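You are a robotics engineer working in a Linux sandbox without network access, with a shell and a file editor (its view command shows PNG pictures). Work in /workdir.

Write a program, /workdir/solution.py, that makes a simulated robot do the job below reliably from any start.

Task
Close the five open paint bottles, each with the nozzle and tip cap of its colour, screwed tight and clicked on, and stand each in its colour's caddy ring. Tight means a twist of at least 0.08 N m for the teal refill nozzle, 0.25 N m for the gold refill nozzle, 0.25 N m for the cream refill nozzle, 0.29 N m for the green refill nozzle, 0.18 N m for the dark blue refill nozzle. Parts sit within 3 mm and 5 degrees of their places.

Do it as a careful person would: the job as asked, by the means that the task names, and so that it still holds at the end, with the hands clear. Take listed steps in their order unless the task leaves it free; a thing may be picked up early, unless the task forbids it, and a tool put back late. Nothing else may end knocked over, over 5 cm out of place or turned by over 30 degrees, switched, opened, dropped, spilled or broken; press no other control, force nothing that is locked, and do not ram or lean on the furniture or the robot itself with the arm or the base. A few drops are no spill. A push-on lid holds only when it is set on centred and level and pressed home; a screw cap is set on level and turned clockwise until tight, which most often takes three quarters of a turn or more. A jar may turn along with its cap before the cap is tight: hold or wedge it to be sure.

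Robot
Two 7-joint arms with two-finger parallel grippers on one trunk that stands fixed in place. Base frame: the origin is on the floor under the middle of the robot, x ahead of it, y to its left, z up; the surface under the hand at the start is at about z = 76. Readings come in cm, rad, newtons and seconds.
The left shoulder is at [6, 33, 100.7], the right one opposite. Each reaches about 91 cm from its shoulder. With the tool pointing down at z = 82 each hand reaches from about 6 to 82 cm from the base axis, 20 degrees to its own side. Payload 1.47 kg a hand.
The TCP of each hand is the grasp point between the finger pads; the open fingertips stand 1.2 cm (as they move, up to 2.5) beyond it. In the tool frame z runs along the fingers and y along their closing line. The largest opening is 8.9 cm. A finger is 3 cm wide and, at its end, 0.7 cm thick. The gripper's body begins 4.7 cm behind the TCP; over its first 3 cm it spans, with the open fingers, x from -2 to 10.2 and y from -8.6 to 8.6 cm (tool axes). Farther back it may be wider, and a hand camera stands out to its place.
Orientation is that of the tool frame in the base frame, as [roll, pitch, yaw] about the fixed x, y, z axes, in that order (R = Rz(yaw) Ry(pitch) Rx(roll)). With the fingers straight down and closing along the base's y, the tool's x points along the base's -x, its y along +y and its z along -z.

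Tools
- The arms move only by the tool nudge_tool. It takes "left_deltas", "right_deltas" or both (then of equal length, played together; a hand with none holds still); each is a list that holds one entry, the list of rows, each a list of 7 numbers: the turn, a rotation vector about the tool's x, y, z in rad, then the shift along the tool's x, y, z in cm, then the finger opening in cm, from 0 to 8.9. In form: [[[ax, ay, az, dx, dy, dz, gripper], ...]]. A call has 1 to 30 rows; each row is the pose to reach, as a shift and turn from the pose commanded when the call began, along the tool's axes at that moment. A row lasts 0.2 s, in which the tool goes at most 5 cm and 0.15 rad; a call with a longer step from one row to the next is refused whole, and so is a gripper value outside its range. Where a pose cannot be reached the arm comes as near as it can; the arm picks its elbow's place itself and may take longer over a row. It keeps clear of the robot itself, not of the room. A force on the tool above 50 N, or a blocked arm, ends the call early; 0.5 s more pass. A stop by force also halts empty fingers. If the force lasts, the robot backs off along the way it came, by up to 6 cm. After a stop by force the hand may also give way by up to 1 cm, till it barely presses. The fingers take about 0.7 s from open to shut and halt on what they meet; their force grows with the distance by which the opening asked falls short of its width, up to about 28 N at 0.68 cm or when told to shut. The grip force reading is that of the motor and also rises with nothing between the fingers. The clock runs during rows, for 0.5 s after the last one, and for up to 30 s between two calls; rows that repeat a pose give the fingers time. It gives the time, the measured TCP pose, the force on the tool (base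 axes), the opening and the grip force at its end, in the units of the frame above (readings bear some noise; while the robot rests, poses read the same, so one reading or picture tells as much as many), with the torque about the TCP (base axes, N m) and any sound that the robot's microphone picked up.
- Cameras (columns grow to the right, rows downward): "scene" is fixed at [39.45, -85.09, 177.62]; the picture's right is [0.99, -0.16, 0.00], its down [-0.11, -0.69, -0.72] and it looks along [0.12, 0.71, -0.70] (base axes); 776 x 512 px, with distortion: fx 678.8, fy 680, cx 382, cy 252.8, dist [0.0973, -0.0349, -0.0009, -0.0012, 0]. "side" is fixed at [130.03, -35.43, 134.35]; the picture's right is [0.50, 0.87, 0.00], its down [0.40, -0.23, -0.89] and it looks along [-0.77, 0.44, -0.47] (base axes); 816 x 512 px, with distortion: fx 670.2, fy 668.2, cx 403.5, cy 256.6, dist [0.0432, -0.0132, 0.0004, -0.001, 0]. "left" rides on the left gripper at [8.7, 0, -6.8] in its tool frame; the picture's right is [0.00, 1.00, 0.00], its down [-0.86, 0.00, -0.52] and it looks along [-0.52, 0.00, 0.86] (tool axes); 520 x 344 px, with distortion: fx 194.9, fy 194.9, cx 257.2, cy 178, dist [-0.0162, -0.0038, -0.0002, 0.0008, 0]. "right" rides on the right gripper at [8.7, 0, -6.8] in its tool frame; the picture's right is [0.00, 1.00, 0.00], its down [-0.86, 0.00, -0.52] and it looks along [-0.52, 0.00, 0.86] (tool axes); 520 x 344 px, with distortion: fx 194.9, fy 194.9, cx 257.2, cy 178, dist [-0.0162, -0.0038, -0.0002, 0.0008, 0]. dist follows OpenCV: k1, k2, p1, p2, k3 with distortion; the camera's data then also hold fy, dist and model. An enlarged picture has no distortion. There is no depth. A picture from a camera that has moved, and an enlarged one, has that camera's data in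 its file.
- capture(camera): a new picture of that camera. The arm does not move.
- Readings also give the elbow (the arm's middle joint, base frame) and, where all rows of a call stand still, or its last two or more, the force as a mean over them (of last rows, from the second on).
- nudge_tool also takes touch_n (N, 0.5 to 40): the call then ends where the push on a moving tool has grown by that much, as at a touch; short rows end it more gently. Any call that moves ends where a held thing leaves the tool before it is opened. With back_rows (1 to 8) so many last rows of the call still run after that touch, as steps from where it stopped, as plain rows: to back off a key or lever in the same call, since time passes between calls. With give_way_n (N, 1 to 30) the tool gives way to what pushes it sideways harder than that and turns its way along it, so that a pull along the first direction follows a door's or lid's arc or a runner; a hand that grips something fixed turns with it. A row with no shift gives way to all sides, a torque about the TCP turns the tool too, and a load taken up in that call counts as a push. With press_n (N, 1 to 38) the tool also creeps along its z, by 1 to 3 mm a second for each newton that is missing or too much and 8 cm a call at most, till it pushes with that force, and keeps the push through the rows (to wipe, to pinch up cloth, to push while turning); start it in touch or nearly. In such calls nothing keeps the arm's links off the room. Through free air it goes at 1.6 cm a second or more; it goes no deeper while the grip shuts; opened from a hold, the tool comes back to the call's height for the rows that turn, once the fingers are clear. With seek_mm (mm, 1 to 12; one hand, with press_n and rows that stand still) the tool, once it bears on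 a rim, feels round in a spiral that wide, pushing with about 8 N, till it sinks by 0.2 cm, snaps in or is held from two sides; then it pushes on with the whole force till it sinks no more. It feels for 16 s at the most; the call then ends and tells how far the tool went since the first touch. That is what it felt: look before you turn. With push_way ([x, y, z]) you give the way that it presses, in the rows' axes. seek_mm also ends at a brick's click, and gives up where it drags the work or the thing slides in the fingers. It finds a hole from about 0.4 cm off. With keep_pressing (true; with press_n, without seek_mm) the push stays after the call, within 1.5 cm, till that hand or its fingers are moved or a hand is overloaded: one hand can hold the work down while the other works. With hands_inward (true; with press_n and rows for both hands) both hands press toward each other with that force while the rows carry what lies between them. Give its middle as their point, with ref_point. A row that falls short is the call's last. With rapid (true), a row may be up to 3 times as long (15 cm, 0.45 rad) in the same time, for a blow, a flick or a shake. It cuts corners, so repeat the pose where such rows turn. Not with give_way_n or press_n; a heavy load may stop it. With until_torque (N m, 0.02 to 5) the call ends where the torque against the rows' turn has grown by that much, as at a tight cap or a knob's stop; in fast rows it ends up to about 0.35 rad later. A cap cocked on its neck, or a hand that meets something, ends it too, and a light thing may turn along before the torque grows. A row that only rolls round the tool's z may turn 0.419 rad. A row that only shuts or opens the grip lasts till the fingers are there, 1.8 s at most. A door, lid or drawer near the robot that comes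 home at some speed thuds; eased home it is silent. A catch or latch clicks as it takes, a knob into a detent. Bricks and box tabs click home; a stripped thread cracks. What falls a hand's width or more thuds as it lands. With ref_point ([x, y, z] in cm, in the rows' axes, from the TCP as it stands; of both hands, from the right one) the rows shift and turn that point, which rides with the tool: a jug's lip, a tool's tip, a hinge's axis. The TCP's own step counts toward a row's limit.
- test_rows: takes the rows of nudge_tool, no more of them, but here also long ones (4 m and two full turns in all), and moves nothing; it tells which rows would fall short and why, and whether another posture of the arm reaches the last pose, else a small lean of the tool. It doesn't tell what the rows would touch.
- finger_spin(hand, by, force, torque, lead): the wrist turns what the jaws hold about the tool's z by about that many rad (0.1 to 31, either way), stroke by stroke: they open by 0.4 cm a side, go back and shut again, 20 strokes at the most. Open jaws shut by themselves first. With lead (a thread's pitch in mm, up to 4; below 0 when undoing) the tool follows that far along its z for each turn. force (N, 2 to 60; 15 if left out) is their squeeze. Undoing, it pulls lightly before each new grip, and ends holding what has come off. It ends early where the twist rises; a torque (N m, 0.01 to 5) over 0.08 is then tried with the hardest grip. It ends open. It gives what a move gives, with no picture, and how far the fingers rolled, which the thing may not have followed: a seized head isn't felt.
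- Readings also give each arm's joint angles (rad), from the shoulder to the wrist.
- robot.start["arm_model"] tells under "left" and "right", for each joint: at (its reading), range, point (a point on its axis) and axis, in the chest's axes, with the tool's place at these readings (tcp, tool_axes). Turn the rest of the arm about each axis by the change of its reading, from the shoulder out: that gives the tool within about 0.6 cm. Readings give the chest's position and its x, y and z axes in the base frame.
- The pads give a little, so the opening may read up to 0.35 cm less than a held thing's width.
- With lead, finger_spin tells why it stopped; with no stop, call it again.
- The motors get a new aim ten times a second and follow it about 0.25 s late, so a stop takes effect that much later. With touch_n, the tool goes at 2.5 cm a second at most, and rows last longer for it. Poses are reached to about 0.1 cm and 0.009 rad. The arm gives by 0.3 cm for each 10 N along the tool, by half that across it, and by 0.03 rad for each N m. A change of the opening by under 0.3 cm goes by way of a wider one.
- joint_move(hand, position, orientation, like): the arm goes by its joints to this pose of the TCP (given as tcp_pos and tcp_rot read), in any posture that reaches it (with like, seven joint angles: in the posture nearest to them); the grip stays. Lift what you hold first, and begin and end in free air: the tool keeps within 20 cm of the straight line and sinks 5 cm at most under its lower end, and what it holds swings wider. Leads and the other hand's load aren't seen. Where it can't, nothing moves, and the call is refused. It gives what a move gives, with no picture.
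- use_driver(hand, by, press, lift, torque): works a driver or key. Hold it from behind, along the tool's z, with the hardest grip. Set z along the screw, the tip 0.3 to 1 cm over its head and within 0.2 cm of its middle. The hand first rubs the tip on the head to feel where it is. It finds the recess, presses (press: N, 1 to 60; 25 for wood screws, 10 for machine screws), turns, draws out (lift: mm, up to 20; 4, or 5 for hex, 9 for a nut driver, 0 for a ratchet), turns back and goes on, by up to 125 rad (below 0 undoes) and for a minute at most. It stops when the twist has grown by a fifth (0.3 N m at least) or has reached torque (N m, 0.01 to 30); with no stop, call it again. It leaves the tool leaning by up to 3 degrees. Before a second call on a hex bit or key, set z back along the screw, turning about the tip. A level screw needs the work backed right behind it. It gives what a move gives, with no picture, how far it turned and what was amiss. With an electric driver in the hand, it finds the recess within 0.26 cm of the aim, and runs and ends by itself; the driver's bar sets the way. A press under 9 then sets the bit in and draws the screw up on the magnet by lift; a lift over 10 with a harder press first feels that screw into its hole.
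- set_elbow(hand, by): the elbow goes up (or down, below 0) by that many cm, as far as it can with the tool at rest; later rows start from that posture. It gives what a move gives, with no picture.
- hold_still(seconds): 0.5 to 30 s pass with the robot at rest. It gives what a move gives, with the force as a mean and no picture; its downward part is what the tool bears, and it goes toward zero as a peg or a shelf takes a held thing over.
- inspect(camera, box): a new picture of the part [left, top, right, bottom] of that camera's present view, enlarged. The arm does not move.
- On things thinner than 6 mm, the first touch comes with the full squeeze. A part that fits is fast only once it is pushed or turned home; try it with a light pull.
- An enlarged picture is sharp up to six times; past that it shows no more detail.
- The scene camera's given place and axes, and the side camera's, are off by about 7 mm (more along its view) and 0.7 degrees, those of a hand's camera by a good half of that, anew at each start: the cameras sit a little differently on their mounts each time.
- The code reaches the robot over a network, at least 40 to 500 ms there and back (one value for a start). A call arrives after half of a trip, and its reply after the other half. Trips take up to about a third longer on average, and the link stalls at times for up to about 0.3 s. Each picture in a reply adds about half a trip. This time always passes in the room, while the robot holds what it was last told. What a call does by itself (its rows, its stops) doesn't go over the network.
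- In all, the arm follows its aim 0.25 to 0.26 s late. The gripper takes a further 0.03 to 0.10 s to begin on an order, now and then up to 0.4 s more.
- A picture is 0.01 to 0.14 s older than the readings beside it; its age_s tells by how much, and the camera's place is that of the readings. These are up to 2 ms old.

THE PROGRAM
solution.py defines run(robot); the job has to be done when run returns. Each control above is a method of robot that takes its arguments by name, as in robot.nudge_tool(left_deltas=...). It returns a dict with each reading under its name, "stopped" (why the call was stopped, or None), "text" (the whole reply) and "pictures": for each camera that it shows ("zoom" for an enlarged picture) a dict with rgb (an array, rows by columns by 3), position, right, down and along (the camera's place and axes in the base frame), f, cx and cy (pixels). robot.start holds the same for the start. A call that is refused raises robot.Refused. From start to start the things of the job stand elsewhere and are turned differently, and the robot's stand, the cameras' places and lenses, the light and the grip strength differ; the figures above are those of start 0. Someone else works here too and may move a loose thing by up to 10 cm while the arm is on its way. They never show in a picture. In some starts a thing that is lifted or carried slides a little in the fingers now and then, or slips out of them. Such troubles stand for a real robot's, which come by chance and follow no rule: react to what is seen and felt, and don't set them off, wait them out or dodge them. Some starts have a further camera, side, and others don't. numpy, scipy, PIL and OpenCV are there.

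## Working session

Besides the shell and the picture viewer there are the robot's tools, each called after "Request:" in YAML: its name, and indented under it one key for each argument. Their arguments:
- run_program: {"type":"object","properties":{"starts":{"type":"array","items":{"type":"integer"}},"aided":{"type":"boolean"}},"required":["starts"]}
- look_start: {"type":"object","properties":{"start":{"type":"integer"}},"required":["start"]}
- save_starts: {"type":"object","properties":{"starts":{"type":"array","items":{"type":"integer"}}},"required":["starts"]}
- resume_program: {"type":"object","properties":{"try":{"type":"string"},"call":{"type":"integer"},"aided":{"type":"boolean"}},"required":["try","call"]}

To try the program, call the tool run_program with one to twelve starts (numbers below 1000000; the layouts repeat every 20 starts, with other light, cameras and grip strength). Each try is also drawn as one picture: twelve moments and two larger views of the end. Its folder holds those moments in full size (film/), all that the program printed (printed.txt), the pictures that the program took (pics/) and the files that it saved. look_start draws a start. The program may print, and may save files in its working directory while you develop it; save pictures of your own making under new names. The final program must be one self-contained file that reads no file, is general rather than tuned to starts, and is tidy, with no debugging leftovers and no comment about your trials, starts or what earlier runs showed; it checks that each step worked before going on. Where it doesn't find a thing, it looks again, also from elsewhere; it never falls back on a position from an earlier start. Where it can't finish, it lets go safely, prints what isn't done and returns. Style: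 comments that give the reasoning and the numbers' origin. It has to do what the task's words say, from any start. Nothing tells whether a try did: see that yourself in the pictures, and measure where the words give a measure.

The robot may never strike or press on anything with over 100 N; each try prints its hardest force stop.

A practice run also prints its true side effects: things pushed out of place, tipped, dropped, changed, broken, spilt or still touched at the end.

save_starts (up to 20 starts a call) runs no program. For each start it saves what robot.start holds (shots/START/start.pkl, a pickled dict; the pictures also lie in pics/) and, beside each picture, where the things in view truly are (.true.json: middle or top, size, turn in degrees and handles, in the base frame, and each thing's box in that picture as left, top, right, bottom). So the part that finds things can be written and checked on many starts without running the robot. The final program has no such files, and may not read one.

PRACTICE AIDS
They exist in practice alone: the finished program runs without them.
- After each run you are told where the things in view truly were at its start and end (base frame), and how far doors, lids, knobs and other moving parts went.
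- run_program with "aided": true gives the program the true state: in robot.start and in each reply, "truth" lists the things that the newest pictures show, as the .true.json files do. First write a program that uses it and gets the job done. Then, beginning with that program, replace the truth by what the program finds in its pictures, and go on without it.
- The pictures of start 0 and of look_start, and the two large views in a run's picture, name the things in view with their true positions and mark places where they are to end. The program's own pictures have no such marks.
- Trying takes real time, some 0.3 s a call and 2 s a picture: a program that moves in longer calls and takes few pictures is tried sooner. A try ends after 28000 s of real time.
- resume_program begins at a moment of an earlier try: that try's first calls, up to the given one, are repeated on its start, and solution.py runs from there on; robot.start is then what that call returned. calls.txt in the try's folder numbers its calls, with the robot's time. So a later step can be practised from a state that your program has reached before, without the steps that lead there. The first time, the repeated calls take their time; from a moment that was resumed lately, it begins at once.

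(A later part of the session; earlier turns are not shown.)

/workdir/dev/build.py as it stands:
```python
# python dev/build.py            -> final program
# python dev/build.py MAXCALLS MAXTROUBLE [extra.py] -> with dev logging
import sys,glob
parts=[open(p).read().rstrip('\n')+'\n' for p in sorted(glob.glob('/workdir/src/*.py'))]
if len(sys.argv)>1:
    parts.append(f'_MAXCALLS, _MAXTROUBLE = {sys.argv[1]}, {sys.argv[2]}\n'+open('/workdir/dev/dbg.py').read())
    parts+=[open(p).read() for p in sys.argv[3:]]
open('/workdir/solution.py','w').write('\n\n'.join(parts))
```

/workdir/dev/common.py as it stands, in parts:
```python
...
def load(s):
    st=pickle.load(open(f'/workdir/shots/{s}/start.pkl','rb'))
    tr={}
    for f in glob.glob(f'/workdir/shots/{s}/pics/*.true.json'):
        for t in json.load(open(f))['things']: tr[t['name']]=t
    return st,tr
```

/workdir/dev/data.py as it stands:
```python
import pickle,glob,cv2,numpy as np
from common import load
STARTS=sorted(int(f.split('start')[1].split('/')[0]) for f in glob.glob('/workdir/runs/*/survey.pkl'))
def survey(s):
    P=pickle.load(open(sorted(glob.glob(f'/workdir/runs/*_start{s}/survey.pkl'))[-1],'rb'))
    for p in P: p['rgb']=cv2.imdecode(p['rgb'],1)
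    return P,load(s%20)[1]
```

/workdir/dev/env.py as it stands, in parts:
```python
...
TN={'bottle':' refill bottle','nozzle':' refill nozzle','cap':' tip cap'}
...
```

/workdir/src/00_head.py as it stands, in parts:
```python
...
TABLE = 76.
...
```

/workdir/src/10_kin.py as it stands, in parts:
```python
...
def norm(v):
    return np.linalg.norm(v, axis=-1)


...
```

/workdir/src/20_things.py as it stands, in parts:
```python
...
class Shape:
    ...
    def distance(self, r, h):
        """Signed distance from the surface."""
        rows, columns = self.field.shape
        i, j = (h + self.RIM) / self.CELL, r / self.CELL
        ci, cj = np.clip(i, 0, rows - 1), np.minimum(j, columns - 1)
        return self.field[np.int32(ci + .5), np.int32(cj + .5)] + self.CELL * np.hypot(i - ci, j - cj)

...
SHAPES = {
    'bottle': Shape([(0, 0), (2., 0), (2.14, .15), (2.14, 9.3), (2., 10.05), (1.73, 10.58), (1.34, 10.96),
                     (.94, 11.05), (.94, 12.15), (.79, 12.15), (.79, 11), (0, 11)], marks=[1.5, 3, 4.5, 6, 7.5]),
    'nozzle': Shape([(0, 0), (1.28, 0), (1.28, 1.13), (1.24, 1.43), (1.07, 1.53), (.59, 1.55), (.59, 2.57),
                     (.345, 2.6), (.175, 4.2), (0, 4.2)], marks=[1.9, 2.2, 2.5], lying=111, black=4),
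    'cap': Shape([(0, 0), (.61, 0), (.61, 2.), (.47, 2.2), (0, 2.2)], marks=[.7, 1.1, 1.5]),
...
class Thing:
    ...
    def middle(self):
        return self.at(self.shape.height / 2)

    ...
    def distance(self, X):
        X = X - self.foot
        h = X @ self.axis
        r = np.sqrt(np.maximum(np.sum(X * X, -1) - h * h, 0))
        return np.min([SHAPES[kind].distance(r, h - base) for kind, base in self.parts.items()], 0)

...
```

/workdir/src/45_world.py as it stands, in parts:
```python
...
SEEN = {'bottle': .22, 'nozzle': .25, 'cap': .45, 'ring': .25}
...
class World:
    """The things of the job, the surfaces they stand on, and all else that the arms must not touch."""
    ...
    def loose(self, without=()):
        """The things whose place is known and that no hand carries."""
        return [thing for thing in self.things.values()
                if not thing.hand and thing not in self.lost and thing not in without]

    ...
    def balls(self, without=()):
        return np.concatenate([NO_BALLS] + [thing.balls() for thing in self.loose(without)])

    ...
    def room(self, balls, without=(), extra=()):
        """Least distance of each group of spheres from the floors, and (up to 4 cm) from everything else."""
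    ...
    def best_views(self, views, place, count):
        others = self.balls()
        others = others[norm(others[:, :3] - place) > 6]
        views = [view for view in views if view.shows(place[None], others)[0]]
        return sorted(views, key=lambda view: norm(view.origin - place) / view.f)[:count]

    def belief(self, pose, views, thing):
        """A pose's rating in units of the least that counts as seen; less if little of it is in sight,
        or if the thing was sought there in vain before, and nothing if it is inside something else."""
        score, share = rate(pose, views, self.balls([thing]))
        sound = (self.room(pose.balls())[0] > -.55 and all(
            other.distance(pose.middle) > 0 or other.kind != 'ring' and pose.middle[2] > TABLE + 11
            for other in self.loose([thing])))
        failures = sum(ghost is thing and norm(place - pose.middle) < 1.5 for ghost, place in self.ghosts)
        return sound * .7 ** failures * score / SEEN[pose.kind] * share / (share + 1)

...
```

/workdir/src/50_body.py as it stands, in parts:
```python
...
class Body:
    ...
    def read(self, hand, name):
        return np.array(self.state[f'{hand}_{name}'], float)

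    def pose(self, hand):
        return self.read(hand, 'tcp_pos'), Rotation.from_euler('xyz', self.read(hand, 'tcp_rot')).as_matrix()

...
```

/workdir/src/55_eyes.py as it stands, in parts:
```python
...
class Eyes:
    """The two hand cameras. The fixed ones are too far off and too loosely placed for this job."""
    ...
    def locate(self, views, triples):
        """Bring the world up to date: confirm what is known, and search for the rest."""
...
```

```bash
cd /workdir; grep -A21 LOCATE runs/010_start0/log.txt | head -50; grep -A6 LOCATE runs/010_start11/log.txt;  head -30 runs/010_start0/log.txt | cut -c1-200; ls -la runs/010_start0 | head -20
```

```text
 LOCATE cpu 54 mounts [array([-0.32, -0.28,  0.54,  0.17, -0.45, -0.05]), array([ 0.16,  0.44, -0.17,  0.07, -0.29,  0.07])]
    teal bottle [55.98 22.25 76.86] b 2.00 err [-0.02  0.15  0.04] tilt 0.0/0 age 0
    gold bottle [64.43 53.22 76.86] b 2.17 err [-0.07  0.23  0.04] tilt 0.0/0 age 0
    cream bottle [72.25 37.2  76.87] b 2.63 err [-0.05  0.21  0.04] tilt 0.0/0 age 0
    green bottle [44.48 28.06 76.87] b 1.87 err [-0.12  0.16  0.05] tilt 0.0/0 age 0
    dark blue bottle [43.4  38.47 76.85] b 1.61 err [-0.1   0.17  0.02] tilt 0.0/0 age 0
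    teal nozzle [41.89  0.9  76.86] b 1.85 err [-0.11  0.    0.06] tilt 0.0/0 age 0
    gold nozzle [ 65.92 -17.14  76.84] b 1.82 err [ 0.02 -0.04  0.04] tilt 0.0/0 age 0
    cream nozzle [ 72.18 -13.11  76.81] b 1.78 err [ 0.08 -0.01  0.01] tilt 0.0/0 age 0
    green nozzle [ 56.1  -18.02  76.85] b 1.47 err [-0.   -0.02  0.05] tilt 0.0/0 age 0
    dark blue nozzle [58.62 13.8  76.87] b 2.07 err [-0.08  0.1   0.07] tilt 0.0/0 age 0
    teal cap [ 46.13 -27.29  76.01] b 1.88 err [-0.07 -0.09  0.01] tilt 0.0/0 age 0
    gold cap [ 53.9  -13.65  76.8 ] b 1.79 err [ 0.   -0.05  0.  ] tilt 0.0/0 age 0
    cream cap [ 42.72 -24.38  75.99] b 1.31 err [-0.08 -0.08 -0.01] tilt 0.0/0 age 0
    green cap [48.04 21.81 76.82] b 1.92 err [-0.06  0.11  0.02] tilt 0.0/0 age 0
    dark blue cap [46.91  1.2  77.62] b 1.37 err [-0.09 -0.    0.02] tilt 0.0/0 age 0
    teal ring LOST
    gold ring LOST
    cream ring LOST
    green ring LOST
    dark blue ring LOST
> do teal (234)
--
 LOCATE cpu 33 mounts [array([-0.33, -0.31,  0.53,  0.14, -0.46, -0.06]), array([ 0.19,  0.44, -0.15,  0.09, -0.32,  0.06])]
    teal bottle [55.99 22.26 76.85] b 1.85 err [-0.01  0.16  0.03] tilt 0.0/0 age 0
    gold bottle [64.47 53.28 76.83] b 2.14 err [-0.03  0.28  0.  ] tilt 0.0/0 age 0
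    cream bottle [72.29 37.23 76.84] b 2.43 err [-0.01  0.23  0.02] tilt 0.0/0 age 0
    green bottle [44.52 28.08 76.88] b 1.96 err [-0.08  0.18  0.05] tilt 0.0/0 age 0
    dark blue bottle [43.42 38.48 76.85] b 1.84 err [-0.08  0.18  0.03] tilt 0.0/0 age 0
    teal nozzle [41.92  0.92 76.87] b 1.72 err [-0.08  0.02  0.07] tilt 0.0/0 age 0
    gold nozzle [ 65.95 -17.14  76.82] b 1.82 err [ 0.05 -0.04  0.02] tilt 0.0/0 age 0
    cream nozzle [ 72.22 -13.11  76.8 ] b 1.87 err [ 0.12 -0.01 -0.  ] tilt 0.0/0 age 0
    green nozzle [ 56.12 -18.02  76.84] b 1.55 err [ 0.02 -0.02  0.04] tilt 0.0/0 age 0
    dark blue nozzle [58.65 13.8  76.87] b 2.00 err [-0.05  0.1   0.07] tilt 0.0/0 age 0
    teal cap [ 46.15 -27.28  75.99] b 1.89 err [-0.05 -0.08 -0.01] tilt 0.0/0 age 0
    gold cap [ 53.93 -13.65  76.79] b 1.70 err [ 0.03 -0.05 -0.01] tilt 0.0/0 age 0
    cream cap [ 42.74 -24.37  75.99] b 1.36 err [-0.06 -0.07 -0.01] tilt 0.0/0 age 0
    green cap [48.07 21.82 76.81] b 1.91 err [-0.03  0.12  0.01] tilt 0.0/0 age 0
    dark blue cap [46.94  1.21 77.63] b 1.51 err [-0.06  0.01  0.03] tilt 0.0/0 age 0
    teal ring LOST
    gold ring LOST
    cream ring LOST
    green ring LOST
    dark blue ring LOST
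> do green (447)
 LOCATE cpu 82 mounts [array([-0.02,  0.06, -0.58, -0.05,  0.19,  0.22]), array([ 0.19, -0.35, -0.87, -0.48,  0.68, -0.25])]
    teal bottle [44.26  3.35 76.92] b 2.06 err [-0.14  0.05  0.1 ] tilt 0.0/0 age 0
    gold bottle [64.12 36.82 76.88] b 1.87 err [-0.08  0.22  0.05] tilt 0.0/0 age 0
    cream bottle [73.83 17.11 76.86] b 2.28 err [0.03 0.11 0.03] tilt 0.0/0 age 0
    green bottle [62.86 25.27 76.85] b 2.21 err [-0.04  0.17  0.03] tilt 0.0/0 age 0
    dark blue bottle [53.39  6.27 76.88] b 1.60 err [-0.11  0.07  0.05] tilt 0.0/0 age 0
    teal nozzle [61.23 -5.6  76.84] b 1.54 err [-0.07  0.    0.04] tilt 0.0/0 age 0
--
 LOCATE cpu 30 mounts [array([-0.02,  0.1 , -0.55, -0.  ,  0.21,  0.21]), array([ 0.2 , -0.34, -0.84, -0.47,  0.65, -0.25])]
    teal bottle [44.26  3.34 76.91] b 1.92 err [-0.14  0.03  0.09] tilt 0.0/0 age 0
    gold bottle [64.12 36.79 76.89] b 1.88 err [-0.08  0.19  0.07] tilt 0.0/0 age 0
    cream bottle [73.84 17.11 76.85] b 2.28 err [0.04 0.11 0.03] tilt 0.0/0 age 0
    green bottle [62.87 25.27 76.86] b 2.32 err [-0.03  0.17  0.03] tilt 0.0/0 age 0
    dark blue bottle [53.4   6.26 76.88] b 1.69 err [-0.1   0.07  0.05] tilt 0.0/0 age 0
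    teal nozzle [61.25 -5.61 76.83] b 1.41 err [-0.05 -0.01  0.03] tilt 0.0/0 age 0
> survey (1)
 > park left (1)
  #1 t5 joint l   -> [ 24.01  44.02 112.01] F [-0.3, -0.8, 0.4] T -0.03 g 8.85 q7 -0.173  
 > park right (6)
  #2 t9 joint r   -> [ 23.98 -44.01 112.01] F [0.7, -0.3, -0.1] T -0.01 g 8.87 q7 -0.166  
 #3 t10 joint l   -> [ 27.01  34.   111.04] F [-1.1, 0.3, -0.6] T -0.02 g 8.85 q7 -0.051  
 #6 t13 joint l   -> [ 34.03   8.96 111.01] F [-0.5, 0.7, 0.5] T 0.01 g 8.85 q7 0.923  
 #10 t16 nudge l 3r [ 0.   -0.    0.    2.64 -0.04  2.24  8.9 ]  -> [ 37.45   8.63 111.04] F [-0.3, 0.9, -0.5] T -0.01 g 8.85 q7 0.897  
 #12 t19 nudge l 3r [ 0.    0.    0.   -2.69 -3.57 -2.19  8.9 ]  -> [ 34.41  12.55 110.97] F [0.4, -0.2, -0.6] T 0.0 g 8.85 q7 0.838  
 #14 t22 joint l   -> [ 50.05   7.99 111.01] F [-0.1, 0.7, 1.0] T 0.0 g 8.85 q7 0.761  
 #17 t25 joint l   -> [ 61.97   8.99 111.04] F [1.0, 0.1, 0.1] T 0.0 g 8.85 q7 0.019  
 #20 t28 joint l   -> [ 61.97  36.04 111.04] F [0.1, 0.0, -0.2] T 0.02 g 8.85 q7 0.375  
 #24 t31 nudge l 3r [ 0.   -0.   -0.    3.13  1.49  0.66  8.9 ]  -> [ 65.5   36.1  110.95] F [-0.2, -0.4, 0.3] T -0.01 g 8.85 q7 0.38  
 #26 t33 nudge l 3r [ 0.    0.   -0.   -1.68 -4.53 -0.66  8.9 ]  -> [ 62.09  39.49 111.17] F [0.1, 0.4, -1.7] T 0.01 g 8.85 q7 0.307  
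 #28 t38 joint l   -> [ 50.06  38.02 112.04] F [-0.1, -0.3, -1.0] T 0.0 g 8.85 q7 -1.854  
 #31 t44 joint l   -> [ 49.97  13.99 110.99] F [-0.1, 0.2, -0.1] T 0.03 g 8.85 q7 2.0  
 #34 t47 joint l   -> [ 41.95  12.04 110.95] F [-0.8, -0.9, -0.3] T -0.02 g 8.85 q7 2.129  
 #38 t50 nudge l 3r [ 0.   -0.    0.    2.03  0.05  2.83  8.9 ]  -> [ 43.55  15.27 110.96] F [0.4, -0.1, -0.1] T -0.03 g 8.85 q7 2.075  
 #40 t52 nudge l 3r [-0.    0.   -0.01 -2.07 -3.52 -2.97  8.9 ]  -> [ 38.9   13.33 111.14] F [0.0, 0.2, -0.3] T -0.01 g 8.85 q7 2.152  
 > park left (80)
  #42 t56 joint l   -> [ 23.98  43.98 111.93] F [-0.1, -1.0, -0.1] T 0.0 g 8.85 q7 -0.173  
 #43 t58 joint r   -> [ 27.01 -33.93 111.03] F [0.1, 0.7, -0.2] T -0.04 g 8.87 q7 -0.051  
 #46 t61 joint r   -> [ 34.01  -8.95 110.98] F [-0.5, -0.5, -0.1] T 0.02 g 8.87 q7 0.958  
 #50 t65 nudge r 3r [ 0.01  0.   -0.    2.69  0.03  2.22  8.9 ]  -> [ 37.4   -8.64 110.97] F [-1.0, -0.2, 0.3] T 0.01 g 8.87 q7 0.929  
 #52 t67 nudge r 3r [-0.01 -0.    0.   -2.6   3.54 -2.25  8.9 ]  -> [ 34.42 -12.4  111.18] F [0.3, 0.8, -0.6] T 0.03 g 8.87 q7 0.874  
 #54 t70 joint r   -> [ 50.06  -8.   111.02] F [0.2, 0.3, 1.1] T 0.01 g 8.87 q7 0.763  
 #57 t73 joint r   -> [ 62.05  -8.99 111.07] F [1.4, -0.1, 0.4] T 0.0 g 8.87 q7 0.019  
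 #60 t77 joint r   -> [ 62.   -35.97 110.96] F [0.1, 0.8, -0.2] T 0.04 g 8.87 q7 0.377  
 #64 t80 nudge r 3r [ 0.    0.   -0.    3.14 -1.44  0.56  8.9 ]  -> [ 65.39 -36.07 111.17] F [0.0, -0.3, 0.6] T 0.0 g 8.87 q7 0.379  
 #66 t82 nudge r 3r [-0.    0.   -0.   -1.6   4.53 -0.42  8.9 ]  -> [ 61.99 -39.44 110.92] F [-0.4, -0.4, 0.2] T 0.01 g 8.87 q7 0.307  
total 14812
drwxr-xr-x  4 agent agent    4096 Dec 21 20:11 .
drwxr-xr-x 38 agent agent    4096 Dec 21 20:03 ..
-rw-r--r--  1 agent agent    3306 Jan  1  1970 calls.txt
drwxr-xr-x  2 agent agent    4096 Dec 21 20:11 film
-rw-r--r--  1 agent agent 1573861 Jan  1  1970 film.png
-rw-r--r--  1 agent agent   10482 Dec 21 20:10 log.txt
drwxr-xr-x  2 agent agent   12288 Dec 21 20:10 pics
-rw-r--r--  1 agent agent     132 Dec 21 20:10 printed.txt
-rw-r--r--  1 agent agent  105799 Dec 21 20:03 solution.py
-rw-r--r--  1 agent agent 5276668 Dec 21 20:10 survey165.pkl
-rw-r--r--  1 agent agent 2383290 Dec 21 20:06 survey82.pkl
-rw-r--r--  1 agent agent 2885118 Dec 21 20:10 world165.pkl
-rw-r--r--  1 agent agent 2885118 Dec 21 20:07 world82.pkl
```

```bash
cd /workdir; cat >> dev/env.py <<'EOF'
def unplain(o):
    if isinstance(o,list): return [unplain(a) for a in o]
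    if isinstance(o,dict) and '_c' in o:
        c=globals()[o['_c']]; x=c.__new__(c); x.__dict__.update({k:unplain(v) for k,v in o.items() if k!='_c'})
        if c is Thing: x.shape=SHAPES[x.kind]
        if c is View: x.rgb=cv2.imdecode(x.rgb,1)
        return x
    return o
def share(views):
    """restore the sharing of mounts and stances"""
    M={};S={}
    for v in views: v.mount=M.setdefault(v.hand,v.mount); v.stance=S.setdefault(tuple(v.origin),v.stance)
    return M
def loadworld(d):
    if isinstance(d,str): d=pickle.load(open(d,'rb'))
    W=World(); W.things={k:unplain(t) for k,t in d['things'].items()}; W.lost={W.things[k] for k in d['lost']}
    W.clutter=None if d['clutter'] is None else np.float32(d['clutter'])
    for k in ('mat','strip','base','board','pegs'): setattr(W,k,unplain(d[k]))
    return W
def loadsurvey(f):
    d=pickle.load(open(f,'rb')); V=unplain(d['views']); T=unplain(d['triples']); E=Eyes.__new__(Eyes); E.world=loadworld(d['world']); E.mounts=share(V+sum(T,[])); return E,V,T,d['truth']
def terr(t,tr):
    T=tr.get(t.colour+TN.get(t.kind,'?')); return f"err {t.middle-T['centre']} tilt {t.tilt:.1f}/{T['tilt']}" if T else ''
def loadmeasure(f):
    d=pickle.load(open(f,'rb')); d['views']=unplain(d['views']); share(d['views']); d['things']=unplain(d['things']); d['after']=unplain(d['after']); return d
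EOF
python - <<'EOF'
import re
p='/workdir/src/45_world.py'; s=open(p).read()
s=s.replace("""        sound = (self.room(pose.balls())[0] > -.55 and all(
            other.distance(pose.middle) > 0 or other.kind != 'ring' and pose.middle[2] > TABLE + 11
            for other in self.loose([thing])))""","""        sound = pose.kind == 'ring' or self.room(pose.balls())[0] > -.55 and all(
            other.distance(pose.middle) > 0 or other.kind != 'ring' and pose.middle[2] > TABLE + 11
            for other in self.loose([thing]))""")
open(p,'w').write(s)
EOF
cat > dev/t_loc.py <<'EOF'
exec(open('/workdir/dev/env.py').read())
for f in sys.argv[1:]:
    E,V,T,tr=loadsurvey(f); t0=time.time(); E.locate(V,T); W=E.world; print(f,'cpu %.0f'%(time.time()-t0))
    for kind in SEEN:
        print(' ',kind,end=': ')
        for t in W.things.values():
            if t.kind==kind:
                T_=tr.get(t.colour+TN.get(kind,'?'))
                print('LOST' if t in W.lost else '%.2f'%W.belief(t,W.best_views(V,t.middle,10),t)+(' (e%.2f%s)'%(norm(t.middle-T_['centre']),' t%.0f/%.0f'%(t.tilt,T_['tilt']) if t.tilt or T_['tilt'] else '') if T_ else ''),end='  ')
        print(flush=True)
EOF
export OMP_NUM_THREADS=1 OPENBLAS_NUM_THREADS=1; python dev/t_loc.py runs/010_start0/survey82.pkl & python dev/t_loc.py runs/010_start10/survey8*.pkl; wait
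```

```text
runs/010_start0/survey82.pkl cpu 48
  bottle: 1.91 (e0.17 t0/0)  2.23 (e0.25 t0/0)  2.40 (e0.23 t0/0)  1.89 (e0.21 t0/0)  1.58 (e0.20 t0/0)  
  nozzle: 1.76 (e0.13 t0/0)  1.73 (e0.07 t0/0)  1.69 (e0.09 t0/0)  1.46 (e0.08 t0/0)  2.04 (e0.15 t0/0)  
  cap: 1.86 (e0.11 t0/0)  1.75 (e0.06 t0/0)  1.22 (e0.10 t0/0)  1.88 (e0.12 t0/0)  1.43 (e0.09 t0/0)  
  ring: 2.34  1.40  1.23  1.96  1.43  
runs/010_start10/survey82.pkl cpu 60
  bottle: 1.84 (e0.23 t0/0)  1.50 (e0.21 t0/0)  2.23 (e0.16 t0/0)  2.02 (e0.06 t0/0)  1.53 (e0.17 t0/0)  
  nozzle: 1.61 (e0.08 t0/0)  1.68 (e0.19 t0/0)  1.64 (e0.16 t0/0)  1.49 (e0.08 t0/0)  2.03 (e0.11 t0/0)  
  cap: 1.70 (e0.11 t0/0)  1.17 (e0.12 t0/0)  1.50 (e0.13 t0/0)  1.91 (e0.05 t0/0)  0.87 (e0.76 t91/88)  
  ring: 2.24  1.43  1.41  2.02  1.29  
```

```bash
cd /workdir; python dev/build.py 260 1
```

```text
(no output)
```

Request:
run_program:
  starts: [0,11,9]
  aided: true

```text
start 0: the program ran to its end; ended at 420 s after 260 calls; force stops 0; side effects: refill green nozzle is still touched; picture: runs/011_start0/film.png
truly, at the start (base frame, cm): bottle caddy middle [69.4, 15.6, 79.0], turned 105.0 degrees; teal refill bottle middle [56.0, 22.1, 82.9], turned -92.0 degrees; gold refill bottle middle [64.5, 53.0, 82.9], turned -89.0 degrees; cream refill bottle middle [72.3, 37.0, 82.9], turned 41.0 degrees; green refill bottle middle [44.6, 27.9, 82.9], turned 81.0 degrees; dark blue refill bottle middle [43.5, 38.3, 82.9], turned -29.0 degrees; teal refill nozzle middle [42.0, 0.9, 78.9], turned -135.0 degrees; teal tip cap middle [46.2, -27.2, 77.1], turned 78.0 degrees; gold refill nozzle middle [65.9, -17.1, 78.9], turned -105.0 degrees; gold tip cap middle [53.9, -13.6, 77.9], turned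 42.0 degrees; cream refill nozzle middle [72.1, -13.1, 78.9], turned -113.0 degrees; cream tip cap middle [42.8, -24.3, 77.1], turned 93.0 degrees; green refill nozzle middle [56.1, -18.0, 78.9], turned -137.0 degrees; green tip cap middle [48.1, 21.7, 77.9], turned -177.0 degrees; dark blue refill nozzle middle [58.7, 13.7, 78.9], turned 145.0 degrees; dark blue tip cap middle [47.0, 1.2, 78.7], turned -12.0 degrees
truly, at the end (base frame, cm): bottle caddy middle [69.4, 15.6, 79.0], turned 105.0 degrees; teal refill bottle middle [55.8, 22.1, 82.9], turned -92.0 degrees; gold refill bottle middle [64.5, 53.0, 82.9], turned -89.0 degrees; cream refill bottle middle [72.3, 37.0, 82.9], turned 41.0 degrees; green refill bottle middle [44.6, 27.9, 82.9], turned 81.0 degrees; dark blue refill bottle middle [43.5, 38.3, 82.9], turned -29.0 degrees; teal refill nozzle middle [55.8, 22.1, 90.4], turned -120.0 degrees; teal tip cap middle [46.2, -27.2, 77.1], turned 78.0 degrees; gold refill nozzle middle [65.9, -17.1, 78.9], turned -105.0 degrees; gold tip cap middle [53.9, -13.6, 77.9], turned 42.0 degrees; cream refill nozzle middle [72.1, -13.1, 78.9], turned -113.0 degrees; cream tip cap middle [42.8, -24.3, 77.1], turned 93.0 degrees; green refill nozzle middle [44.6, 27.8, 91.4], turned -6.0 degrees; green tip cap middle [48.1, 21.7, 77.9], turned -177.0 degrees; dark blue refill nozzle middle [58.7, 13.7, 78.9], turned 145.0 degrees; dark blue tip cap middle [47.0, 1.2, 78.7], turned -12.0 degrees
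teal: the teal nozzle does not sit right.
ABORT too much trouble
calls 261 real 566 cpu 86

start 11: the program ran to its end; ended at 415 s after 260 calls; force stops 0; side effects: none; picture: runs/011_start11/film.png
truly, at the start (base frame, cm): bottle caddy middle [70.1, -2.6, 79.0], turned 86.0 degrees; teal refill bottle middle [44.4, 3.3, 82.9], turned 4.0 degrees; gold refill bottle middle [64.2, 36.6, 82.9], turned -48.0 degrees; cream refill bottle middle [73.8, 17.0, 82.9], turned 93.0 degrees; green refill bottle middle [62.9, 25.1, 82.9], turned 98.0 degrees; dark blue refill bottle middle [53.5, 6.2, 82.9], turned -84.0 degrees; teal refill nozzle middle [61.3, -5.6, 78.9], turned -74.0 degrees; teal tip cap middle [61.9, -11.0, 77.9], turned -10.0 degrees; gold refill nozzle middle [65.4, -37.7, 78.9], turned -4.0 degrees; gold tip cap middle [47.8, -39.7, 77.1], turned -35.0 degrees; cream refill nozzle middle [64.1, -31.3, 78.9], turned 89.0 degrees; cream tip cap middle [41.7, -38.9, 77.1], turned 67.0 degrees; green refill nozzle middle [61.0, -48.1, 78.1], turned 134.0 degrees; green tip cap middle [56.8, 12.0, 77.9], turned 120.0 degrees; dark blue refill nozzle middle [60.3, -42.9, 78.1], turned 164.0 degrees; dark blue tip cap middle [42.1, -4.2, 77.9], turned 123.0 degrees
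truly, at the end (base frame, cm): bottle caddy middle [70.1, -2.6, 79.0], turned 86.0 degrees; teal refill bottle middle [44.4, 3.3, 82.9], turned 4.0 degrees; gold refill bottle middle [64.2, 36.6, 82.9], turned -48.0 degrees; cream refill bottle middle [73.8, 17.0, 82.9], turned 93.0 degrees; green refill bottle middle [62.9, 25.1, 82.9], turned 98.0 degrees; dark blue refill bottle middle [53.5, 6.3, 82.9], turned -84.0 degrees; teal refill nozzle middle [61.3, -5.6, 78.9], turned -74.0 degrees; teal tip cap middle [61.9, -11.0, 77.9], turned -10.0 degrees; gold refill nozzle middle [65.4, -37.7, 78.9], turned -4.0 degrees; gold tip cap middle [47.8, -39.7, 77.1], turned -35.0 degrees; cream refill nozzle middle [64.1, -31.3, 78.9], turned 89.0 degrees; cream tip cap middle [41.7, -38.9, 77.1], turned 67.0 degrees; green refill nozzle middle [61.0, -48.1, 78.1], turned 134.0 degrees; green tip cap middle [56.8, 12.0, 77.9], turned 120.0 degrees; dark blue refill nozzle middle [53.5, 6.3, 90.0], turned 75.0 degrees; dark blue tip cap middle [40.9, -4.0, 76.6], turned 90.0 degrees
dark blue: the dark blue cap is not where it should be.
ABORT too much trouble
calls 261 real 615 cpu 78

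start 9: the program ran to its end; ended at 386 s after 249 calls; force stops 0; side effects: none; picture: runs/011_start9/film.png
truly, at the start (base frame, cm): bottle caddy middle [73.0, 5.0, 79.0], turned -90.0 degrees; teal refill bottle middle [51.8, 21.2, 82.9], turned 45.0 degrees; gold refill bottle middle [67.6, 40.3, 82.9], turned -140.0 degrees; cream refill bottle middle [75.5, 25.6, 82.9], turned 40.0 degrees; green refill bottle middle [57.2, 42.4, 82.9], turned 88.0 degrees; dark blue refill bottle middle [61.9, 5.5, 82.9], turned 53.0 degrees; teal refill nozzle middle [44.9, -4.6, 78.1], turned -29.0 degrees; teal tip cap middle [56.8, -6.3, 77.9], turned 76.0 degrees; gold refill nozzle middle [76.0, -14.6, 78.9], turned -162.0 degrees; gold tip cap middle [45.8, 5.6, 77.1], turned -104.0 degrees; cream refill nozzle middle [73.4, -19.7, 78.9], turned 127.0 degrees; cream tip cap middle [51.1, -13.4, 77.9], turned -21.0 degrees; green refill nozzle middle [62.9, -26.0, 78.9], turned 91.0 degrees; green tip cap middle [68.5, -26.6, 77.9], turned 85.0 degrees; dark blue refill nozzle middle [61.5, -17.4, 78.9], turned -5.0 degrees; dark blue tip cap middle [51.5, -35.6, 77.1], turned -41.0 degrees
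truly, at the end (base frame, cm): bottle caddy middle [73.0, 5.0, 79.0], turned -90.0 degrees; teal refill bottle middle [51.9, 21.3, 82.9], turned 45.0 degrees; gold refill bottle middle [67.6, 40.3, 82.9], turned -140.0 degrees; cream refill bottle middle [75.5, 25.6, 82.9], turned 40.0 degrees; green refill bottle middle [57.2, 42.4, 82.9], turned 88.0 degrees; dark blue refill bottle middle [61.7, 5.3, 82.9], turned 53.0 degrees; teal refill nozzle middle [51.9, 21.3, 90.4], turned 21.0 degrees; teal tip cap middle [56.8, -6.3, 77.9], turned 76.0 degrees; gold refill nozzle middle [76.0, -14.6, 78.9], turned -162.0 degrees; gold tip cap middle [45.8, 5.6, 77.1], turned -104.0 degrees; cream refill nozzle middle [73.4, -19.7, 78.9], turned 127.0 degrees; cream tip cap middle [51.1, -13.4, 77.9], turned -21.0 degrees; green refill nozzle middle [62.9, -26.0, 78.9], turned 91.0 degrees; green tip cap middle [68.5, -26.6, 77.9], turned 85.0 degrees; dark blue refill nozzle middle [61.7, 5.3, 90.4], turned 46.0 degrees; dark blue tip cap middle [51.5, -35.6, 77.1], turned -41.0 degrees
dark blue: the dark blue nozzle does not sit level.
teal: the teal nozzle does not sit right.
ABORT too much trouble
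calls 249 real 599 cpu 124
```

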